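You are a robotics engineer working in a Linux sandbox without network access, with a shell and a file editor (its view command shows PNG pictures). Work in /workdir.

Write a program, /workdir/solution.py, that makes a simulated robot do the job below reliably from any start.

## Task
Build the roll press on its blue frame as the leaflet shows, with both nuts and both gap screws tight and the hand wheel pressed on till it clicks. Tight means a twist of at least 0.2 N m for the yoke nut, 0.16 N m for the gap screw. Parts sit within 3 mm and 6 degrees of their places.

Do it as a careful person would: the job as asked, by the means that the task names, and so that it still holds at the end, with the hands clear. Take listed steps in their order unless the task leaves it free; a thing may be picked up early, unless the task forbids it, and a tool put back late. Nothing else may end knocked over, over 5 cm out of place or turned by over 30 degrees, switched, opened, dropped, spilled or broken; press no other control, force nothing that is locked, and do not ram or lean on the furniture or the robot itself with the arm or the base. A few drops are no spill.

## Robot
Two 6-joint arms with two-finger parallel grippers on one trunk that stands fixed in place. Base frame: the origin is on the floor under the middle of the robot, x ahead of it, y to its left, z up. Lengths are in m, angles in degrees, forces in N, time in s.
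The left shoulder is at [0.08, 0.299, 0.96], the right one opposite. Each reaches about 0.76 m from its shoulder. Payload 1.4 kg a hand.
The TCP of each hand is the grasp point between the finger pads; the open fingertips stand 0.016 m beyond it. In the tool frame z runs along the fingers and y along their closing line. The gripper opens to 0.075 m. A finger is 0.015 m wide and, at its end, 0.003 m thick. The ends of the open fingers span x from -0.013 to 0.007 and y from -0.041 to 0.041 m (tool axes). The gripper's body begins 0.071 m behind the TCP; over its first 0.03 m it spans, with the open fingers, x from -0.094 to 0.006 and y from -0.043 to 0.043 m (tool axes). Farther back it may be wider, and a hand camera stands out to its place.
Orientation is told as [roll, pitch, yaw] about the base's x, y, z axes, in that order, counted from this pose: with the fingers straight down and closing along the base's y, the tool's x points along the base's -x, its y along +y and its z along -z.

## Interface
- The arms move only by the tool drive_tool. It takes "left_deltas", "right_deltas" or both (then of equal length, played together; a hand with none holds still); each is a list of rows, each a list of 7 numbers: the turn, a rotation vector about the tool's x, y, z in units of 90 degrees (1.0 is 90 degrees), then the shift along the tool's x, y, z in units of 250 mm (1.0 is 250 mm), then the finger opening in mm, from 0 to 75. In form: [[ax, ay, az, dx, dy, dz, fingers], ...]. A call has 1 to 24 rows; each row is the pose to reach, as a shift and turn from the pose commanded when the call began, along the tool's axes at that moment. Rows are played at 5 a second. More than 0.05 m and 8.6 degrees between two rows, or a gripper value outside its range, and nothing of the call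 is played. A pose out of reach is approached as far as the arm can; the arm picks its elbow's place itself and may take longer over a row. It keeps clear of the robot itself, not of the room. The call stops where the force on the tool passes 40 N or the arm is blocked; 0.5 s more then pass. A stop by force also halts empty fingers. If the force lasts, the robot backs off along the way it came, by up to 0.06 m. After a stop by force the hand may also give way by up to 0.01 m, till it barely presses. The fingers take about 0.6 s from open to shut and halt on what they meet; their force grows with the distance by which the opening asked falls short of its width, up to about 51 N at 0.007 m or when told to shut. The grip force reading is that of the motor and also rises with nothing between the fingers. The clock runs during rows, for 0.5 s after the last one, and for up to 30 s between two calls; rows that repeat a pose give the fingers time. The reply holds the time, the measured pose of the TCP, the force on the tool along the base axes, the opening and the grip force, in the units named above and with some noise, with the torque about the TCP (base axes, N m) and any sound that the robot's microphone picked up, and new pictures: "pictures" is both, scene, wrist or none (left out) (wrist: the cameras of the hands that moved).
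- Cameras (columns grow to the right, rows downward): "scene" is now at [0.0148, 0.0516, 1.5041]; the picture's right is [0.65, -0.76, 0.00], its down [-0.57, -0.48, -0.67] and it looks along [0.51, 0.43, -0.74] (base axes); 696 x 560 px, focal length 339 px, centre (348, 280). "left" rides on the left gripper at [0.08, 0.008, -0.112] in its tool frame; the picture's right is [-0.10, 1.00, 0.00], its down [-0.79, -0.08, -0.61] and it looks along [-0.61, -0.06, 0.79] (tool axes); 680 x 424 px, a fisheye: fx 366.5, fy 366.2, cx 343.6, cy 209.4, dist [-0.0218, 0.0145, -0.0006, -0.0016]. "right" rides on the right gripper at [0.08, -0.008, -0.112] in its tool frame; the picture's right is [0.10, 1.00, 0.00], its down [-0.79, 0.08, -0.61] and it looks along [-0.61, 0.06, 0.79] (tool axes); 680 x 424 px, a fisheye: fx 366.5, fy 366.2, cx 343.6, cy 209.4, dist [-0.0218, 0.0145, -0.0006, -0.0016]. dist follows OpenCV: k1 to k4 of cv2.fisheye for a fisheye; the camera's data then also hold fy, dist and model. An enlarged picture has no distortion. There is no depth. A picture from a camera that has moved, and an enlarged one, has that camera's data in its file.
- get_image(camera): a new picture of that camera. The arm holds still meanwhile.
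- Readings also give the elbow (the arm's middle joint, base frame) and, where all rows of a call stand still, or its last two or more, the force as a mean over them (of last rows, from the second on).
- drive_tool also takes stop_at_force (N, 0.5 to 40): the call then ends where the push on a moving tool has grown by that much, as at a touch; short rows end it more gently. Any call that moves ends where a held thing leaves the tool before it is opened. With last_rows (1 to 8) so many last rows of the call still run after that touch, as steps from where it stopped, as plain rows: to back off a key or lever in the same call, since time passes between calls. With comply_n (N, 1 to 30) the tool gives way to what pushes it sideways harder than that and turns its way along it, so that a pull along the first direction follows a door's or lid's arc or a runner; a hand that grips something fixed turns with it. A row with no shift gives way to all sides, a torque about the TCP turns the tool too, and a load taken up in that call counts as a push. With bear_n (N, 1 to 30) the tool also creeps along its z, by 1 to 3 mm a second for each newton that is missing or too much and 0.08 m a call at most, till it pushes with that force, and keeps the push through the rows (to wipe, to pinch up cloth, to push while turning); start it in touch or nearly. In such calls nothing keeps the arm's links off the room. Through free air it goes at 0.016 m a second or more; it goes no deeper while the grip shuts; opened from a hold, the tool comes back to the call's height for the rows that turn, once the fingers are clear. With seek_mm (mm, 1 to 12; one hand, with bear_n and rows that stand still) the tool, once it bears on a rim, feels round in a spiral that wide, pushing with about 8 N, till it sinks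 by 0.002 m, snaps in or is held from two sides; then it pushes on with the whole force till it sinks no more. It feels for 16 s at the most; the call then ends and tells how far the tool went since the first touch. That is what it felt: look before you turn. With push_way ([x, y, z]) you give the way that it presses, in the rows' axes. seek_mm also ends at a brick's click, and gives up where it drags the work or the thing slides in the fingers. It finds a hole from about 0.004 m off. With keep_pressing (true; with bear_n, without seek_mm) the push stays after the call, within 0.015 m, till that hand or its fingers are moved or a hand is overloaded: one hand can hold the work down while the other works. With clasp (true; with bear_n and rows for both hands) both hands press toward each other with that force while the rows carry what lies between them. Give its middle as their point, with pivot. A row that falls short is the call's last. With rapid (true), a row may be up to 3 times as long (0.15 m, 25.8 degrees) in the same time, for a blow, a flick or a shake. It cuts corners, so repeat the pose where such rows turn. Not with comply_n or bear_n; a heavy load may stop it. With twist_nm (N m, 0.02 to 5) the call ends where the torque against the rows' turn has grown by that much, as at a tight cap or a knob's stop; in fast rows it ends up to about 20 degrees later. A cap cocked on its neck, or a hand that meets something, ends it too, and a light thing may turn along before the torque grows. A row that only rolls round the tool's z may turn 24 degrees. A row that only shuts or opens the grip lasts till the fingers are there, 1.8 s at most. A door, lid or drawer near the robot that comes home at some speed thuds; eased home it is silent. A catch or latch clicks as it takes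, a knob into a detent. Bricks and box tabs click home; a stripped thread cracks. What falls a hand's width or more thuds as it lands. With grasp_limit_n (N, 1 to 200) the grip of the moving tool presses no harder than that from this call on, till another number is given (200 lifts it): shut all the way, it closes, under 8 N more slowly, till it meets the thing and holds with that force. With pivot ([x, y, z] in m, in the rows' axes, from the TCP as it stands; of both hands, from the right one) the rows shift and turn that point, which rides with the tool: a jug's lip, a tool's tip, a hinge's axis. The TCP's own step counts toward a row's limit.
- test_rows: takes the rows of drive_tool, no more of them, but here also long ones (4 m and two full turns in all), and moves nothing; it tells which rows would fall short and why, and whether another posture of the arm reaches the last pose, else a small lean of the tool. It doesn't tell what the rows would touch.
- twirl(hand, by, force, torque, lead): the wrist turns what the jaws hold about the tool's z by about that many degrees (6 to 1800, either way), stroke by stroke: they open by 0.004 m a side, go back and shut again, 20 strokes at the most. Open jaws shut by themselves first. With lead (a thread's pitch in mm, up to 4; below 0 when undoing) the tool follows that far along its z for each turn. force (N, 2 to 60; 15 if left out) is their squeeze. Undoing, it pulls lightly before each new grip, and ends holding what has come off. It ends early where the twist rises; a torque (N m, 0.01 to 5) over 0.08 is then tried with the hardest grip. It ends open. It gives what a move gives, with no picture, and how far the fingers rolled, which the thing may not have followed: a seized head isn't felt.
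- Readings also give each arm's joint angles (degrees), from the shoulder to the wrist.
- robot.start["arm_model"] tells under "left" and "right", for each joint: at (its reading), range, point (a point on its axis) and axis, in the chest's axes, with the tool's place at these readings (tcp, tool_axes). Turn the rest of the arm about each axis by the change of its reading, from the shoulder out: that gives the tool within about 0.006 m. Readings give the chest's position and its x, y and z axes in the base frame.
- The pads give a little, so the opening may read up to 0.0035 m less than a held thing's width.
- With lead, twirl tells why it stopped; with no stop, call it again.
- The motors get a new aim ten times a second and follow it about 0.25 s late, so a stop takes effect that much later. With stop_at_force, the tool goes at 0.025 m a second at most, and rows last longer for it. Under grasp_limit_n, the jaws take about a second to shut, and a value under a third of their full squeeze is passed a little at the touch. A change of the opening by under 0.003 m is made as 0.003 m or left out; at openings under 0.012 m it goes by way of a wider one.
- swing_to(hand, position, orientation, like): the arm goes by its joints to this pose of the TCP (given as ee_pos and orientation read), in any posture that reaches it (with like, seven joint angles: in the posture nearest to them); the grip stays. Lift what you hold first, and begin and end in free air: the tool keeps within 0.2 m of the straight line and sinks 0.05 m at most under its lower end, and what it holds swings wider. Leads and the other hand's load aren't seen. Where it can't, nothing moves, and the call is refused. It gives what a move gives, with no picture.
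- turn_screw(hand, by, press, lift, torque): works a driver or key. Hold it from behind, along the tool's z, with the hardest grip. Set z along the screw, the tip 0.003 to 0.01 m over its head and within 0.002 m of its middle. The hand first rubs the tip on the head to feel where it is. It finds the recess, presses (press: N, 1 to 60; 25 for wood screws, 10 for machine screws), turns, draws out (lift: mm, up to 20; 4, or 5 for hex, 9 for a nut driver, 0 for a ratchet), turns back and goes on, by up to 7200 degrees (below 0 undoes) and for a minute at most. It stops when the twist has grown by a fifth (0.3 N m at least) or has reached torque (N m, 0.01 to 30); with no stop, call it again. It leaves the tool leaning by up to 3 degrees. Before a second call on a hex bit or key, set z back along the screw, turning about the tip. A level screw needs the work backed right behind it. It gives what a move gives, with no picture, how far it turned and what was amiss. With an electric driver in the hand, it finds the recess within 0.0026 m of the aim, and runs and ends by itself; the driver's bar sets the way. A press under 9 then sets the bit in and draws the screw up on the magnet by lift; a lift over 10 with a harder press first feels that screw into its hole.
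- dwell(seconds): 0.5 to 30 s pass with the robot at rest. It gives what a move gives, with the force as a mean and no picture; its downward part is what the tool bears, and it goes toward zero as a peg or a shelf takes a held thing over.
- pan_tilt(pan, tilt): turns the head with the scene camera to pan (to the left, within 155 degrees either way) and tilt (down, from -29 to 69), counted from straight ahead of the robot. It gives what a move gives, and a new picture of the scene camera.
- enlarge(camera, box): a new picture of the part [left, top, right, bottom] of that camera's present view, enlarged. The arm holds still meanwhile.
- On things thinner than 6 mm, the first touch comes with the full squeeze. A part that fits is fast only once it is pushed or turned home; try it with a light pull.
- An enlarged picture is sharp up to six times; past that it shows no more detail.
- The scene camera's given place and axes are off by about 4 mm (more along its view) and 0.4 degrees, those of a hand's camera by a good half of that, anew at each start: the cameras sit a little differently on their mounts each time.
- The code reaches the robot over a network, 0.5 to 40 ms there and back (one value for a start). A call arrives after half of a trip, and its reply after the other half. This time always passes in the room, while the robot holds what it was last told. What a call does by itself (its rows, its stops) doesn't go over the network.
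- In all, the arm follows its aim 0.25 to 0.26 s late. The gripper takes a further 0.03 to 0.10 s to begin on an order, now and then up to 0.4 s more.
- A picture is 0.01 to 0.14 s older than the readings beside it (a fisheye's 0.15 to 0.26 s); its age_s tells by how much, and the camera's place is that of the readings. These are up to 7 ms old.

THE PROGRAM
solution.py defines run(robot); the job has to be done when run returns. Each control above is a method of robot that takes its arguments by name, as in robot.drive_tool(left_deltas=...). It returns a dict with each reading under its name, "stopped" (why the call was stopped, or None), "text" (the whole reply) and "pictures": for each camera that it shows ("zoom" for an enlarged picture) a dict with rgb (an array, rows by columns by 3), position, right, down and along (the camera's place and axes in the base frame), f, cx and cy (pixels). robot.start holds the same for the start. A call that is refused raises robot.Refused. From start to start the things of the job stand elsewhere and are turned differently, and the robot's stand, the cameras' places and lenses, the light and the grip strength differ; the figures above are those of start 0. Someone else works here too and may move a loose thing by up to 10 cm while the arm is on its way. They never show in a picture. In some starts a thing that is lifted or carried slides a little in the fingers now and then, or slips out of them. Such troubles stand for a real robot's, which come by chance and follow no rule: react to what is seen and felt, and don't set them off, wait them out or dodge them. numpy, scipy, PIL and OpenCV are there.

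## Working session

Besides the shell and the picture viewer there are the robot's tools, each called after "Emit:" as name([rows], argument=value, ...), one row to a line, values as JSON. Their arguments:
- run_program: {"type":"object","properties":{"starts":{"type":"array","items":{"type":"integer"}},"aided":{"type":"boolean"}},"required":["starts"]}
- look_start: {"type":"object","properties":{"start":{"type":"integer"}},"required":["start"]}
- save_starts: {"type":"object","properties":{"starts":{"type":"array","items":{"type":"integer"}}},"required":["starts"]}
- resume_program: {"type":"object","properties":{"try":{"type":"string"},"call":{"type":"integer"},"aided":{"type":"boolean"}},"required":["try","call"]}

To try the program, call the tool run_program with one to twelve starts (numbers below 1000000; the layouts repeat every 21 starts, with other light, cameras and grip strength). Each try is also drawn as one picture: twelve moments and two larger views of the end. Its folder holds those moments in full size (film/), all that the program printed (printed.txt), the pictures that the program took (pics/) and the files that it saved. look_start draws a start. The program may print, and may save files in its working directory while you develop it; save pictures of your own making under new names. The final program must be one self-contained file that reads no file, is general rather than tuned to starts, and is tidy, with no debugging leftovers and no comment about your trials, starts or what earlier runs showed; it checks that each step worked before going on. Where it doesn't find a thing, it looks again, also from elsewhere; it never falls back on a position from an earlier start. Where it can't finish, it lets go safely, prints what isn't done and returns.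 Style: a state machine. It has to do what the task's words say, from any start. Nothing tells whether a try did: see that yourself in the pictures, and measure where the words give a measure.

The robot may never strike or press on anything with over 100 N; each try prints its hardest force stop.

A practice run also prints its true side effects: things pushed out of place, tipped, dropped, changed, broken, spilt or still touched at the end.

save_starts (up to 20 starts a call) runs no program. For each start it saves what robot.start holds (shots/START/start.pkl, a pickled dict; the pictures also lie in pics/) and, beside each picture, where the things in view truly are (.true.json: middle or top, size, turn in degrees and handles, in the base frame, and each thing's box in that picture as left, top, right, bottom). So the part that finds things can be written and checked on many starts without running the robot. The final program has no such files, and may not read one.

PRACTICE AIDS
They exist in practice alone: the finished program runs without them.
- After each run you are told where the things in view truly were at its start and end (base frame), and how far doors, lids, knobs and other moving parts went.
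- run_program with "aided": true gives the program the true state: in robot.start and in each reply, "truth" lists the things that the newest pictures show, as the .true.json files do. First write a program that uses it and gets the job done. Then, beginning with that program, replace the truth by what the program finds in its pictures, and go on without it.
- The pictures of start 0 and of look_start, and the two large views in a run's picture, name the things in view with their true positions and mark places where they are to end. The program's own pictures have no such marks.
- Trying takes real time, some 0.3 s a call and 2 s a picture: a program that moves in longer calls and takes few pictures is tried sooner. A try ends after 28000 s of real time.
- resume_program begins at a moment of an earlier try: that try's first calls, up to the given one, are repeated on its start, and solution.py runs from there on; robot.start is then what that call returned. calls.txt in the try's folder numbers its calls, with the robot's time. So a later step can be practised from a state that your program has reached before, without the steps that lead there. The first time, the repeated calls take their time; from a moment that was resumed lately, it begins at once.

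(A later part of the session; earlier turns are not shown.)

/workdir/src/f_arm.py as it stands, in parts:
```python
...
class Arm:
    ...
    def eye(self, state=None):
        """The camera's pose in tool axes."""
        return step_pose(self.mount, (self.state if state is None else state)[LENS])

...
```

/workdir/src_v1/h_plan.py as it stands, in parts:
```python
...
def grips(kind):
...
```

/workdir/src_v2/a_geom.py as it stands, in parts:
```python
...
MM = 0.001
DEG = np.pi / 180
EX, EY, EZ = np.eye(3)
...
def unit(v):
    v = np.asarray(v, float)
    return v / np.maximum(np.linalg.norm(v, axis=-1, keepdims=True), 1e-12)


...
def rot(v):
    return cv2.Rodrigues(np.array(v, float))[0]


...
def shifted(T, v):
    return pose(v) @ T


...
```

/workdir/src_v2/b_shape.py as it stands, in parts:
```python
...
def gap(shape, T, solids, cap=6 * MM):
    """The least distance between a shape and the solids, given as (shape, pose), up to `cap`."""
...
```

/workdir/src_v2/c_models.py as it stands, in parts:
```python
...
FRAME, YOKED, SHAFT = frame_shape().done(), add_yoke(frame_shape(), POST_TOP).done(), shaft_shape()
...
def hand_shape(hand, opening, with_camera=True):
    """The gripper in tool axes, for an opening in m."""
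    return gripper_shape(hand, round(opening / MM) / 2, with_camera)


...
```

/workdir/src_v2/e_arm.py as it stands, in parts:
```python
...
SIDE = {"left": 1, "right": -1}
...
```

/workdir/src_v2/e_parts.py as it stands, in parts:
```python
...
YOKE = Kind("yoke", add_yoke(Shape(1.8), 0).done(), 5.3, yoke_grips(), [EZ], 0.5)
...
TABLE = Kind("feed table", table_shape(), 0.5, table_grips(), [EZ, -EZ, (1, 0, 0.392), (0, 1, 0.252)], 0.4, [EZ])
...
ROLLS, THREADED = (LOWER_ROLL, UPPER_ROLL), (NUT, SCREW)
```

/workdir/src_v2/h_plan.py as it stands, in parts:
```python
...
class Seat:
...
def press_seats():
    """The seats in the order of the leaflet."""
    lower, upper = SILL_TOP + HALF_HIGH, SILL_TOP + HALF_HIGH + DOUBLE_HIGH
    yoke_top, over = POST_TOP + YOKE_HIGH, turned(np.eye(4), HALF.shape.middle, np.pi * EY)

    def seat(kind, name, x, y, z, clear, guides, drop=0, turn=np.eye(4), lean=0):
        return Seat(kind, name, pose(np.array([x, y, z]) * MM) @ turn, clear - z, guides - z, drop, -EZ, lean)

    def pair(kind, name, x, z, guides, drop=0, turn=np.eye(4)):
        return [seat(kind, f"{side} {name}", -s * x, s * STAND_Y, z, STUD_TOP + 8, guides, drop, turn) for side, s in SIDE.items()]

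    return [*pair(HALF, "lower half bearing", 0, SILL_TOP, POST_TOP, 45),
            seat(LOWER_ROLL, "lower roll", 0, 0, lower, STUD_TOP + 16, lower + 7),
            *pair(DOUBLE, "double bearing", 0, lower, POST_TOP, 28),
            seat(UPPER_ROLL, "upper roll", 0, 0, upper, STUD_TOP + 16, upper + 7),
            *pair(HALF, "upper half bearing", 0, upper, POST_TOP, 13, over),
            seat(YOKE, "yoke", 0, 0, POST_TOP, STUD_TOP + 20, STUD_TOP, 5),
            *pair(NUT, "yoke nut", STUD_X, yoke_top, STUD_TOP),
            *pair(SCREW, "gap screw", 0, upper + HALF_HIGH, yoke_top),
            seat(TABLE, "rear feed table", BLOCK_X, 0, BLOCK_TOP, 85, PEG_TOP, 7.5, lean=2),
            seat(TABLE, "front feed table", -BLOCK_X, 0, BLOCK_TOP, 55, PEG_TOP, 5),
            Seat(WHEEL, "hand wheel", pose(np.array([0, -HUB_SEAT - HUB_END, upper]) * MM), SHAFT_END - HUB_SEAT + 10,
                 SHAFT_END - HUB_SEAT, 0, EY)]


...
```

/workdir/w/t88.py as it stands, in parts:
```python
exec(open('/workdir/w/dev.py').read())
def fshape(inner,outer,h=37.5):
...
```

```bash
cd /workdir; cat src/e_parts.py; cat src/e_arm.py; cat w/devlib.py | sed -n 1,8p; sed -n 24,90p w/devlib.py
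```

```text
# ---------------------------------------------------------------- kinds of parts

class Rest:
    """A way in which a part lies: its pose over the origin, the turn after which it looks the same again, its stand,
    and whether parts are laid out so."""

    def __init__(self, T, period, stand, usual):
        self.T, self.period, self.stand, self.usual = T, period, stand, usual


class Grip:
    """The tool's pose in a part's axes, with a spot of the finger pads (x, z) on a point of the part."""

    def __init__(self, point, bearing, tilt, width, cost=0.0, pad=(0, 8), play=6):
        self.pad, self.width, self.cost = np.array([pad[0], 0, pad[1]]) * MM, width * MM, cost
        self.T = pose(np.array(point) * MM, tool_axes(tilt * DEG, bearing * DEG)) @ pose(-self.pad)
        self.wide, self.loose = min(width + 14, 75) * MM, (width + play) * MM


class Kind:
    """A kind of part. A half turn about each of `flips`, or any turn about `axle`, leaves it as it is; its rim has
    so many `lobes`. It can lie with any of `ups` pointing up, or so high on a stand. A fit is sure from the share `sure`."""

    def __init__(self, name, shape, weight, grips, ups, sure, flips=(), axle=None, lobes=1, stand=None, centre=None):
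        self.name, self.shape, self.weight, self.grips, self.sure = name, shape, weight, grips, sure
        self.axle, self.centre = axle, shape.middle if centre is None else centre
        self.spin = np.zeros(6) if axle is None else np.r_[0, 0, 0, axle]
        self.turns = [np.eye(4)] + [turned(np.eye(4), shape.middle, np.pi * axis) for axis in flips]
        if axle is not None:
            self.turns = [pose(R=rot(a * DEG * axle)) for a in range(0, 360, 6)]
        spins = [pose(R=rot(a * 120 * DEG / lobes * axle)) for a in (-1, 1) if lobes > 1]
        slides = [pose(a * MM * axle) @ spin for a in (-3, 3) for spin in [np.eye(4)] + spins if lobes == TEETH]
        self.spins, self.guesses = spins, spins + slides
        self.holds = np.array([[turn @ grip.T for turn in self.turns] for grip in grips])
        self.rests = [self.lying(unit(up), stand is None and abs(up[2]) == 1) for up in ups]
        if stand is not None:
            self.rests.insert(0, Rest(pose(stand[1] * MM * EZ), self.lying(EZ, True).period, stand[0], True))

    def lying(self, up, usual):
        R = rot(np.arccos(up[2]) * unit(np.cross(up, EZ) + 1e-9 * EY))
        T = pose(R=R) @ pose(-self.shape.middle)
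        same = sum(up @ turn[:3, :3] @ up > 0.9999 for turn in self.turns)
        return Rest(shifted(T, -lowest(self.shape, T) * EZ), 2 * np.pi / same, None, usual)

    def own_turn(self, R):
        """The turn nearest to R that leaves the part as it is."""
        if self.axle is None:
            return max(self.turns, key=lambda turn: np.trace(turn[:3, :3].T @ R))
        u = np.roll(self.axle, 1)
        v = np.cross(self.axle, u)
        return pose(R=rot(self.axle * np.arctan2(v @ R @ u - u @ R @ v, u @ R @ u + v @ R @ v)))

    def freedoms(self, T):
        """The steps that the part can make as it lies, as columns: two shifts, a turn on the bench, and its spin."""
        up, none = T[2, :3], np.zeros(3)
        return np.array([np.r_[T[0, :3], none], np.r_[T[1, :3], none], np.r_[np.cross(self.shape.middle, up), up], self.spin]).T

    def doubt(self, T, shift_mm, turn_deg, height_mm=0.2):
        """The covariance of the pose of a part that lies about at T."""
        F = self.freedoms(T) * (shift_mm * MM, shift_mm * MM, turn_deg * DEG, 8 * DEG)
        return F @ F.T + np.linalg.inv(spread(height_mm, 0.2 + 0.3 * height_mm))

    def levelled(self, T, fitted):
        """The pose nearest to `fitted` in which the part lies as it does at T."""
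        for _ in range(2):
            F = self.freedoms(T)
            units = np.r_[1, 1, 1, [self.shape.size] * 3]
            x, y, turn, spin = np.linalg.lstsq(F * units[:, None], pose_step(T, fitted) * units, rcond=1e-4)[0]
            T = shifted(turned(T, apply(T, self.shape.middle), turn * EZ), (x, y, 0)) @ pose(R=rot(spin * F[3:, 3]))
        return T


def pinches(bearing, width, middle, spots, step=5, **options):
    """Grips from all round the closing line on the spots (x, y, z, cost), each from its own side of the part's middle."""
    return [Grip(spot[:3], bearing, tilt, width, spot[3], **options) for spot in spots for tilt in range(-180, 180, step)
            if np.subtract(spot[:3], middle) @ tool_axes(tilt * DEG, bearing * DEG)[:, 2] < 3]


def bearing_grips(high, faces):
    """On the side faces near a face that is given as (height, way into the part); or on the ends of a flange."""
    spots = [(0, 5, 0)] + [(i * x, depth, cost) for x, depth, cost in ((6, 4.5, 0.2), (11, 3.5, 0.6), (9, 0, 1)) for i in (-1, 1)]
    sides = [(x, 0, z + way * depth, cost) for z, way in faces for x, depth, cost in spots]
    flanges = [(0, y, z + way * 5, MAKESHIFT) for z, way in faces for y in (-9, 9)]
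    return pinches(0, 25, (0, 0, high / 2), sides) + pinches(90, 39.4, (0, 0, high / 2), flanges)


def roll_kind(name, long_end, weight, centre):
    grips = [Grip((0, 8, 0), bearing, tilt, 32.8, abs(tilt) / 60, (-3, 4)) for bearing in (-90, 90) for tilt in range(-10, 41, 10)]
    return Kind(name, roll_shape(long_end), weight, grips, [(0, -0.015, 1)], 0.35, (), EY, TEETH, (RACK, 31), centre * MM * EY)


def yoke_grips():
    tilts = range(-20, 71, 5)
    bar = [Grip((0, y, 12), bearing, tilt, 24.2, abs(y) / 15) for y in (0, -18, 18) for bearing in (-90, 90) for tilt in tilts]
    return bar + [Grip((x, y, 11), bearing, tilt, 24, 1.5) for x in (-26, 26) for y in (-66, 66) for bearing in (0, 180) for tilt in tilts]


def table_grips():
    """On the rails, the tray's ends or the foot. The grips on a far corner of the rails reach down behind the yoke."""
    rails = [(0, 0, 32, 0)] + [(i * x, 0, z, cost) for x, z, cost in ((9, 33, 0.3), (16, 35, 1)) for i in (-1, 1)]
    corner = [Grip((20.9, 0, 36.8), 0, tilt, 54, 1.5 + 7 * max(0, tilt - 51), (2.3, 11), 3.2) for tilt in np.r_[36:52, 51.5, 52, 52.5]]
    ends = pinches(90, 41.8, (0, 0, 20), [(0, y, 32, 1.5) for y in (0, -18, 18)])
    foot = [g for bearing, width in ((0, 40), (90, 20)) for g in pinches(bearing, width, (0, 0, 20), [(0, 0, 6, MAKESHIFT)])]
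    return pinches(0, 54, (0, 0, 20), rails) + corner + ends + foot


MAKESHIFT = 2.0  # a grip that costs just this much serves only to lay a part down differently
HALF = Kind("half bearing", bearing_shape(HALF_HIGH, False), 1.0, bearing_grips(HALF_HIGH, [(HALF_HIGH, -1), (0, 1)]),
            [EZ, -EZ, EX, EY], 0.55, [EZ])
DOUBLE = Kind("double bearing", bearing_shape(DOUBLE_HIGH, True), 2.0, bearing_grips(DOUBLE_HIGH, [(DOUBLE_HIGH, -1)]),
              [EZ, EX, EY], 0.55, [EX, EY, EZ])
LOWER_ROLL, UPPER_ROLL = roll_kind("lower roll", False, 6.7, 9), roll_kind("upper roll", True, 6.9, 6)
YOKE = Kind("yoke", add_yoke(Shape(1.8), 0).done(), 5.3, yoke_grips(), [EZ], 0.5)
NUT = Kind("yoke nut", nut_shape(), 0.5, pinches(0, 23.2, (0, 0, 10.5), [(0, 0, 13.5, 0), (0, 0, 8, 0.5)], pad=(1, 10)),
           [EZ, -EZ, EX], 0.42, (), EZ)
SCREW = Kind("gap screw", screw_shape(), 0.5, pinches(0, 30.2, (0, 0, 44), [(0, 0, 46, 0), (0, 0, 40, 1)]),
             [(1, 0, 0.3), EX, -EZ], 0.42, (), EZ, 12, (SCREW_BLOCK, 4))
TABLE = Kind("feed table", table_shape(), 0.5, table_grips(), [EZ, -EZ, (1, 0, 0.392), (0, 1, 0.252)], 0.4, [EZ])
WHEEL = Kind("hand wheel", wheel_shape(), 0.5, pinches(90, 60.8, (0, 10, 0), [(0, 7, 0, 0), (0, 16, 0, 1)], 10, pad=(-3, 4)),
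             [EY, -EY, EZ, (0, -1, 0.98)], 0.45, (), EY, 14, (CRADLE, 36))
KINDS = [HALF, DOUBLE, LOWER_ROLL, UPPER_ROLL, YOKE, NUT, SCREW, TABLE, WHEEL]
ROLLS, THREADED = (LOWER_ROLL, UPPER_ROLL), (NUT, SCREW)
# ---------------------------------------------------------------- arm geometry

SIDE = {"left": 1, "right": -1}
JOINT_RANGE = np.array([[-148, 173], [-88, 118], [2, 175], [-88, 88], [2, 178], [-118, 118]]) * DEG
UPPER_ARM, FOREARM, FOREARM_BEND = 0.264, float(np.hypot(0.245, 0.06)), float(np.arctan2(0.06, 0.245))
TOOL_LEVEL = np.array([[0, 0, 1.0], [0, 1, 0], [-1, 0, 0]])
TOOL_DOWN = np.diag([-1.0, 1, -1])


def shoulder(hand):
    return np.array([0.06, 0.3 * SIDE[hand], 0.96])


def links(hand, q):
    """The frames of the six joints and of the tool, and the joints' axes."""
    s = SIDE[hand]
    chain = [(shoulder(hand), -s * EZ, q[0]), ((0.02, 0, 0), EY, q[1]), ((0, 0, 0.264), EY, q[2] - np.pi / 2),
             ((0.245, 0, 0.06), EY, q[3]), ((0.074, 0, 0), s * EZ, q[4] - np.pi / 2), ((0, 0, 0), -s * EX, q[5])]
    T, frames, axes = np.eye(4), [], []
    for p, axis, angle in chain:
        T = T @ pose(p, rot(axis * angle))
        frames.append(T)
        axes.append(T[:3, :3] @ axis)
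    return frames + [T @ pose((0.1663, 0, -0.044), TOOL_LEVEL)], np.array(axes)


def forward(hand, q):
    return links(hand, q)[0][-1]


def jacobian(hand, q):
    frames, axes = links(hand, q)
    arms = frames[-1][:3, 3] - np.array([f[:3, 3] for f in frames[:-1]])
    return np.hstack([np.cross(axes, arms), axes]).T


def inverse(hand, T):
    """The joint angles for a tool pose or for many, and the distance from shoulder to wrist that each takes."""
    s = SIDE[hand]
    x, y, z = np.moveaxis(T[..., :3, :] @ (-0.044, 0, -0.1663, 1) - shoulder(hand), -1, 0)
    swing = np.arctan2(y, x)
    M = np.moveaxis(T[..., :3, :3] @ TOOL_LEVEL.T, (-2, -1), (0, 1))
    ahead, aside = M[0] * np.cos(swing) + M[1] * np.sin(swing), M[1] * np.cos(swing) - M[0] * np.sin(swing)
    pitch = np.arctan2(-M[2, 0], ahead[0])
    u, v = np.hypot(x, y) - 0.02 - 0.074 * np.cos(pitch), z + 0.074 * np.sin(pitch)
    span = np.hypot(u, v)
    inner = np.arccos(np.clip((UPPER_ARM ** 2 + FOREARM ** 2 - span ** 2) / (2 * UPPER_ARM * FOREARM), -1, 1))
    lift = np.arctan2(u, v) - np.arccos(np.clip((UPPER_ARM ** 2 + span ** 2 - FOREARM ** 2) / (2 * UPPER_ARM * span), -1, 1))
    elbow = np.pi - inner + FOREARM_BEND
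    q = [-s * swing, lift, elbow, pitch - lift - elbow + np.pi / 2,
         np.pi / 2 + s * np.arcsin(np.clip(aside[0], -1, 1)), -s * np.arctan2(-aside[2], aside[1])]
    return np.stack(q, -1), span


def tool_axes(tilt, bearing):
    """Fingers leaning by `tilt` from straight down toward the direction `bearing`, closing level."""
    return rot(bearing * EZ) @ rot(-tilt * EY) @ TOOL_DOWN


def read_pose(reply, hand):
    R = Rotation.from_euler("xyz", reply[hand + "_orientation"], degrees=True).as_matrix()
    return pose(reply[hand + "_ee_pos"], R @ TOOL_DOWN)


def told_orientation(T):
    return Rotation.from_matrix(T[:3, :3] @ TOOL_DOWN).as_euler("xyz", degrees=True).tolist()


def read_joints(reply, hand):
    """The motor angles, sharpened by the finer readings of the tool's and the elbow's place."""
    told = np.delete(reply[hand + "_joint angles"], 2) * DEG
    T, q = read_pose(reply, hand), told.copy()
    for _ in range(2):
        frames, axes = links(hand, q)
        elbow = np.zeros((3, 6))
        for j in range(2):
            elbow[:, j] = np.cross(axes[j], frames[2][:3, 3] - frames[j][:3, 3])
        J = jacobian(hand, q)
        A = np.vstack([J[:3] / (0.07 * MM), J[3:] / (0.04 * DEG), elbow / (0.4 * MM), np.eye(6) / (0.04 * DEG)])
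        b = np.r_[(T[:3, 3] - frames[-1][:3, 3]) / (0.07 * MM), rotvec(T[:3, :3] @ frames[-1][:3, :3].T) / (0.04 * DEG),
                  (reply[hand + "_elbow"] - frames[2][:3, 3]) / (0.4 * MM), (told - q) / (0.04 * DEG)]
        q = q + np.linalg.lstsq(A, b, rcond=None)[0]
    return q
# ---------------------------------------------------------------- development only
import glob, io, os, pickle, time, traceback
UNITS = np.array([MM] * 3 + [DEG] * 3)
np.set_printoptions(precision=2, suppress=True, linewidth=200)
DEV = dict(n=0, pic=0, log=[], t=0.0, robot=None, stop=None)
def note(*a):
    with open("notes.txt", "a") as f:
        print(f"[{DEV['n']} {DEV['t']:.0f}s]", *[round(float(x), 3) if isinstance(x, (float, np.floating)) else x for x in a], file=f)
    d[id(DEV["robot"])] = ("r", 0); d.pop(id(None), None)
    return d
class Old: pass
VERBOSE = False
OLD_KINDS = {"lower half": HALF, "upper half": HALF, "double": DOUBLE, "lower roll": LOWER_ROLL, "upper roll": UPPER_ROLL, "yoke": YOKE, "nut": NUT, "screw": SCREW, "table": TABLE, "wheel": WHEEL}
OLD_SHAPES = {k: v.shape for k, v in OLD_KINDS.items()}
OLD_STANDS = {"lower roll": RACK, "upper roll": RACK, "screw": SCREW_BLOCK, "wheel": CRADLE}
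def converted(job):
    """An old checkpoint at a choose state, in the new classes."""
    if job.bench is not None and not hasattr(job.bench, "fixtures"): job.bench.fixtures = [(LEAFLET, pose((0.22, 0, 0))), (CHEST, job.bench.base)]
    fresh = {s.name: s for s in press_seats()}
    for s in job.seats:
        if s.name in fresh: s.__dict__.update(fresh[s.name].__dict__)
    if not job.seats or not isinstance(job.seats[0].kind, str): return job
    seats = press_seats(); done = len(seats) - len(job.seats)
    bench = Bench(job.bench.base); bench.stands = job.bench.stands
    bench.top += [T[:2, 3] for _, T in bench.stands] + [np.array([-0.2, -0.1]), np.array([-0.2, 0.1])] * (done > 0)
    bench.press += [(s.kind.shape, s.T) for s in seats[:done]]
    for p in job.bench.parts:
        over = turned(np.eye(4), HALF.shape.middle, np.pi * EY) if p.kind == "upper half" else np.eye(4)
        bench.add(Part(OLD_KINDS[p.kind], p.T @ over, OLD_STANDS.get(p.kind)))
    job.bench, job.seats, job.hands = bench, seats[done:], job.arms
    job.height = job.winding = None
    for a in job.arms: a.load = None
    return job
class Saver(pickle.Pickler):
    def persistent_id(s, o):
        if not hasattr(s, "names"): s.names = _names()
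        if isinstance(o, dict) and "pictures" in o and "text" in o: return ("v", {k: v for k, v in o.items() if k != "pictures"})
        if isinstance(o, Shape) and hasattr(o, "key"): return ("h", o.key)
        return s.names.get(id(o))
class Loader(pickle.Unpickler):
    def persistent_load(s, p):
        return {"g": lambda k: globals().get(k, Old), "s": OLD_SHAPES.get, "t": OLD_STANDS.get, "K": lambda i: KINDS[i], "S": lambda i: KINDS[i].shape, "G": lambda k: KINDS[k[0]].grips[k[1]], "r": lambda k: DEV["robot"], "v": lambda k: k, "h": lambda k: gripper_shape(*k)}[p[0]](p[1])
_gripper_shape = gripper_shape
def gripper_shape(*k):
    s = _gripper_shape(*k); s.key = k; return s
class Counting:
    def __init__(s, robot): s.r = robot; s.start = robot.start; s.Refused = robot.Refused
    def __getattr__(s, name):
        def call(**k):
            r = getattr(s.r, name)(**k); DEV["n"] += 1; DEV["t"] = r.get("t", DEV["t"])
            for cam, p in r.get("pictures", {}).items():
                if name in ("enlarge", "get_image"): DEV["last"] = (DEV["n"], cam)
            if r.get("stopped"): note("STOPPED", name, r["stopped"])
            if r.get("heard"): note("HEARD", r["heard"])
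            for line in r["text"].splitlines():
                if "short" in line.lower(): note("SHORT", line[:160])
            return r
        return call
def checkpoint(job, state):
    name = state.__name__
    note("==", name, job.seats[0].name if job.seats else "")
    if job.wide is not None: job.wide.cache = {}
    wide = job.wide.rgb if job.wide is not None else None
    if job.wide is not None: job.wide.rgb = None
    for a in job.arms + job.hands: a.lens.rgb = None
    with open(f"c{DEV['n']:04d}_{name}.ck", "wb") as f: Saver(f).dump((job, name, DEV["n"]))
    if job.wide is not None: job.wide.rgb = wide
    pickle.dump(DEV["log"], open("log.pkl", "wb"))
    if STOP and STOP(job, name): raise SystemExit
def develop(robot):
    DEV["robot"] = Counting(robot)
    try:
        if RESUME and robot.start["t"] > 0:
            job, name, DEV["n"] = Loader(open(RESUME, "rb")).load()
            job = converted(job)
```

```bash
cd /workdir; cp -r src src_v3exp; cp src_v2/f_arm.py src_v2/j_job.py src/; cat w/dev.py | head -40; cat > w/t90.py <<'EOF'
exec(open('/workdir/w/dev.py').read())
seats=press_seats(); i=[s.name for s in seats].index('rear feed table'); seat=seats[i]
solids=[(FRAME,np.eye(4))]+[(s.kind.shape,s.T) for s in seats[:i]]
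yoke=[(s.kind.shape,s.T) for s in seats[:i] if s.kind is YOKE]; knobs=[(s.kind.shape,s.T) for s in seats[:i] if s.kind in THREADED]
for hand in ('left','right'):
  out=unit(np.array([0.59,-0.3*SIDE[hand],0])*(1,1,0)); out=rot(-SIDE[hand]*33*DEG*EZ)@EX
  for g in (212,215):
    grip=TABLE.grips[g]; sh=hand_shape(hand,grip.width)
    print(hand,g,'cols r=10,8,6,4,2,0,-2,-4  (yoke/knobs)')
    for h in (20,12,8,4,0,-3):
        T=shifted(seat.T,(seat.entry+h*MM)*EZ)@grip.T
        print('%3d'%h,' '.join('%4.1f/%4.1f'%tuple(gap(sh,shifted(T,-r*MM*out),s)/MM for s in (yoke,knobs)) for r in (10,8,6,4,2,0,-2,-4)))
EOF
export OMP_NUM_THREADS=1; python3 w/t90.py
```

```text
import glob,os,pickle,json,sys
for _f in sorted(glob.glob('/workdir/src/*.py'))+['/workdir/w/devlib.py']: exec(compile(open(_f).read(),_f,'exec'))
def note(*a): print(*[round(float(x), 3) if isinstance(x, (float, np.floating)) else x for x in a])
def replay(*a): pass
np.set_printoptions(precision=2,suppress=True,linewidth=170)
sys.path.insert(0,'/workdir/w')
from mont import mont
def loadpic(f):
    f=f[:-4] if f.endswith('.png') else f
    p=pickle.load(open(f+'.pkl','rb')) if os.path.exists(f+'.pkl') else json.load(open(f+'.json'))
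    p['rgb']=cv2.imread(f+'.png')[:,:,::-1].copy(); return p
def loadkept(f):
    a=list(Loader(open(f,'rb')).load()); a[3].rgb=cv2.imdecode(a[3].rgb,1); return a
def loadck(f): return converted(Loader(open(f,'rb')).load()[0])
def draw(view,items,flip=False,scale=1,crop=None,pad=25):
    im=cv2.resize(view.rgb[:,:,::-1],None,fx=scale,fy=scale,interpolation=cv2.INTER_CUBIC).copy(); allu=[]
    for sh,T in items:
        P,_,_,col,cont,_=sh.outline(apply(inv(T),view.T[:3,3]))
        u=(view.project(apply(T,P))+.5)*scale-.5; allu.append(u)
        for q,c in zip(u,cont):
            if np.abs(q).max()<5000: cv2.circle(im,(int(q[0]*16),int(q[1]*16)),10,(0,255,0) if c else (255,0,255),-1,cv2.LINE_AA,4)
    if crop:
        u=allu[-1]; a=np.maximum(u.min(0)-pad,0).astype(int); b=(u.max(0)+pad).astype(int); im=im[a[1]:b[1],a[0]:b[0]]
    return im[::-1,::-1].copy() if flip else im
def drawres(v,shape,T,bl,scale=2,reach=5,flip=True):
    im=cv2.resize((255*(v.rgb/255)**.75).astype(np.uint8)[:,:,::-1],None,fx=scale,fy=scale,interpolation=cv2.INTER_CUBIC).copy()
    P,uv,nr,col,con,idx=seen_edges(shape,T,v,bl); off,w=nearest_edges(v,uv,nr,col,con,reach)
    for u,n,o,k,c in zip((uv+.5)*scale-.5,nr,off,w,con):
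        a=tuple((u*16).astype(int)); b=tuple(((u+n*o*scale*4)*16).astype(int))
        if k>.05: cv2.line(im,a,b,(0,0,255),1,cv2.LINE_AA,4)
        cv2.circle(im,a,20,((0,255,0) if c else (255,0,255)) if k>.05 else (255,255,0),-1,cv2.LINE_AA,4)
    return im[::-1,::-1].copy() if flip else im
left 212 cols r=10,8,6,4,2,0,-2,-4  (yoke/knobs)
 20  6.0/-5.6  6.0/-4.1  6.0/-2.6  6.0/-0.8  6.0/ 1.1  6.0/ 3.1  6.0/ 3.5  6.0/ 2.9
 12  3.7/-3.4  4.3/-2.4  5.4/-0.9  6.0/ 0.3  6.0/ 1.1  6.0/ 2.8  6.0/ 2.5  6.0/ 1.5
  8  2.3/-1.2  3.1/-1.0  4.2/ 1.0  4.5/ 1.6  5.3/ 3.0  6.0/ 3.3  5.3/ 1.9  4.5/ 0.6
  4  1.0/-0.1  2.0/ 0.9  2.7/ 2.8  3.1/ 2.9  4.2/ 3.4  4.9/ 2.5  4.2/ 1.1  3.1/ 0.1
  0 -0.1/ 1.0  0.9/ 2.2  0.9/ 3.4  2.0/ 4.5  3.1/ 3.1  3.1/ 1.9  3.1/ 1.1  2.0/-0.1
 -3 -1.3/ 2.3 -0.2/ 3.4  0.1/ 4.4  0.9/ 3.8  2.0/ 2.7  2.2/ 2.1  2.0/ 0.9  0.9/-0.3
left 215 cols r=10,8,6,4,2,0,-2,-4  (yoke/knobs)
 20  5.7/-5.5  6.0/-4.5  6.0/-3.2  6.0/-1.7  6.0/-0.2  6.0/ 1.4  6.0/ 1.8  6.0/ 2.2
 12  3.3/-3.4  4.2/-2.5  4.2/-0.9  5.3/ 0.4  6.0/ 1.2  6.0/ 3.0  6.0/ 2.5  5.3/ 1.5
  8  2.1/-1.5  2.3/-1.1  3.1/ 0.9  4.2/ 1.5  4.4/ 3.0  5.3/ 3.3  4.4/ 1.8  4.2/ 0.6
  4  0.4/-0.5  0.9/ 0.7  2.0/ 2.5  2.4/ 2.8  3.1/ 3.5  4.2/ 2.5  3.1/ 1.3  2.4/ 0.1
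  0 -1.5/ 0.5 -0.5/ 1.8  0.1/ 2.8  0.9/ 4.1  2.0/ 3.3  2.5/ 1.9  2.0/ 1.1  0.9/-0.1
 -3 -2.5/ 2.2 -2.2/ 3.4 -0.6/ 4.4 -0.5/ 4.1  0.3/ 2.7  1.2/ 2.2  0.9/ 1.0 -0.2/-0.2
right 212 cols r=10,8,6,4,2,0,-2,-4  (yoke/knobs)
 20  6.0/-5.6  6.0/-4.1  6.0/-2.6  6.0/-0.8  6.0/ 1.1  6.0/ 3.1  6.0/ 3.5  6.0/ 3.9
 12  3.7/-3.4  4.3/-2.4  5.4/-0.9  6.0/ 0.3  6.0/ 1.1  6.0/ 2.8  6.0/ 3.5  6.0/ 3.9
  8  2.3/-1.2  3.1/-1.0  4.2/ 1.0  4.5/ 1.6  5.3/ 2.7  6.0/ 3.3  5.3/ 3.7  4.5/ 4.1
  4  1.0/-0.6  2.0/ 0.0  2.7/ 0.6  3.1/ 1.3  4.2/ 1.9  4.9/ 2.5  4.2/ 3.2  3.1/ 3.8
  0 -0.1/-1.5  0.9/-0.9  0.9/-0.2  2.0/ 0.4  3.1/ 1.0  3.1/ 1.9  3.1/ 3.1  2.0/ 4.1
 -3 -1.3/-2.2 -0.2/-1.2  0.1/-0.6  0.9/ 0.1  2.0/ 1.1  2.2/ 2.1  2.0/ 3.1  0.9/ 4.1
right 215 cols r=10,8,6,4,2,0,-2,-4  (yoke/knobs)
 20  5.7/-5.5  6.0/-4.5  6.0/-3.2  6.0/-1.7  6.0/-0.2  6.0/ 1.4  6.0/ 1.8  6.0/ 2.2
 12  3.3/-3.4  4.2/-2.5  4.2/-0.9  5.3/ 0.4  6.0/ 1.2  6.0/ 3.0  6.0/ 3.5  5.3/ 3.5
  8  2.1/-1.5  2.3/-1.1  3.1/ 0.9  4.2/ 1.5  4.4/ 2.7  5.3/ 3.3  4.4/ 3.7  4.2/ 4.1
  4  0.4/-0.5  0.9/ 0.3  2.0/ 0.8  2.4/ 1.4  3.1/ 2.0  4.2/ 2.5  3.1/ 3.3  2.4/ 3.9
  0 -1.5/-1.2 -0.5/-0.6  0.1/ 0.0  0.9/ 0.6  2.0/ 1.3  2.5/ 1.9  2.0/ 2.5  0.9/ 3.8
 -3 -2.5/-1.8 -2.2/-1.2 -0.6/-0.6 -0.5/ 0.2  0.3/ 1.2  1.2/ 2.2  0.9/ 3.1 -0.2/ 4.1
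```

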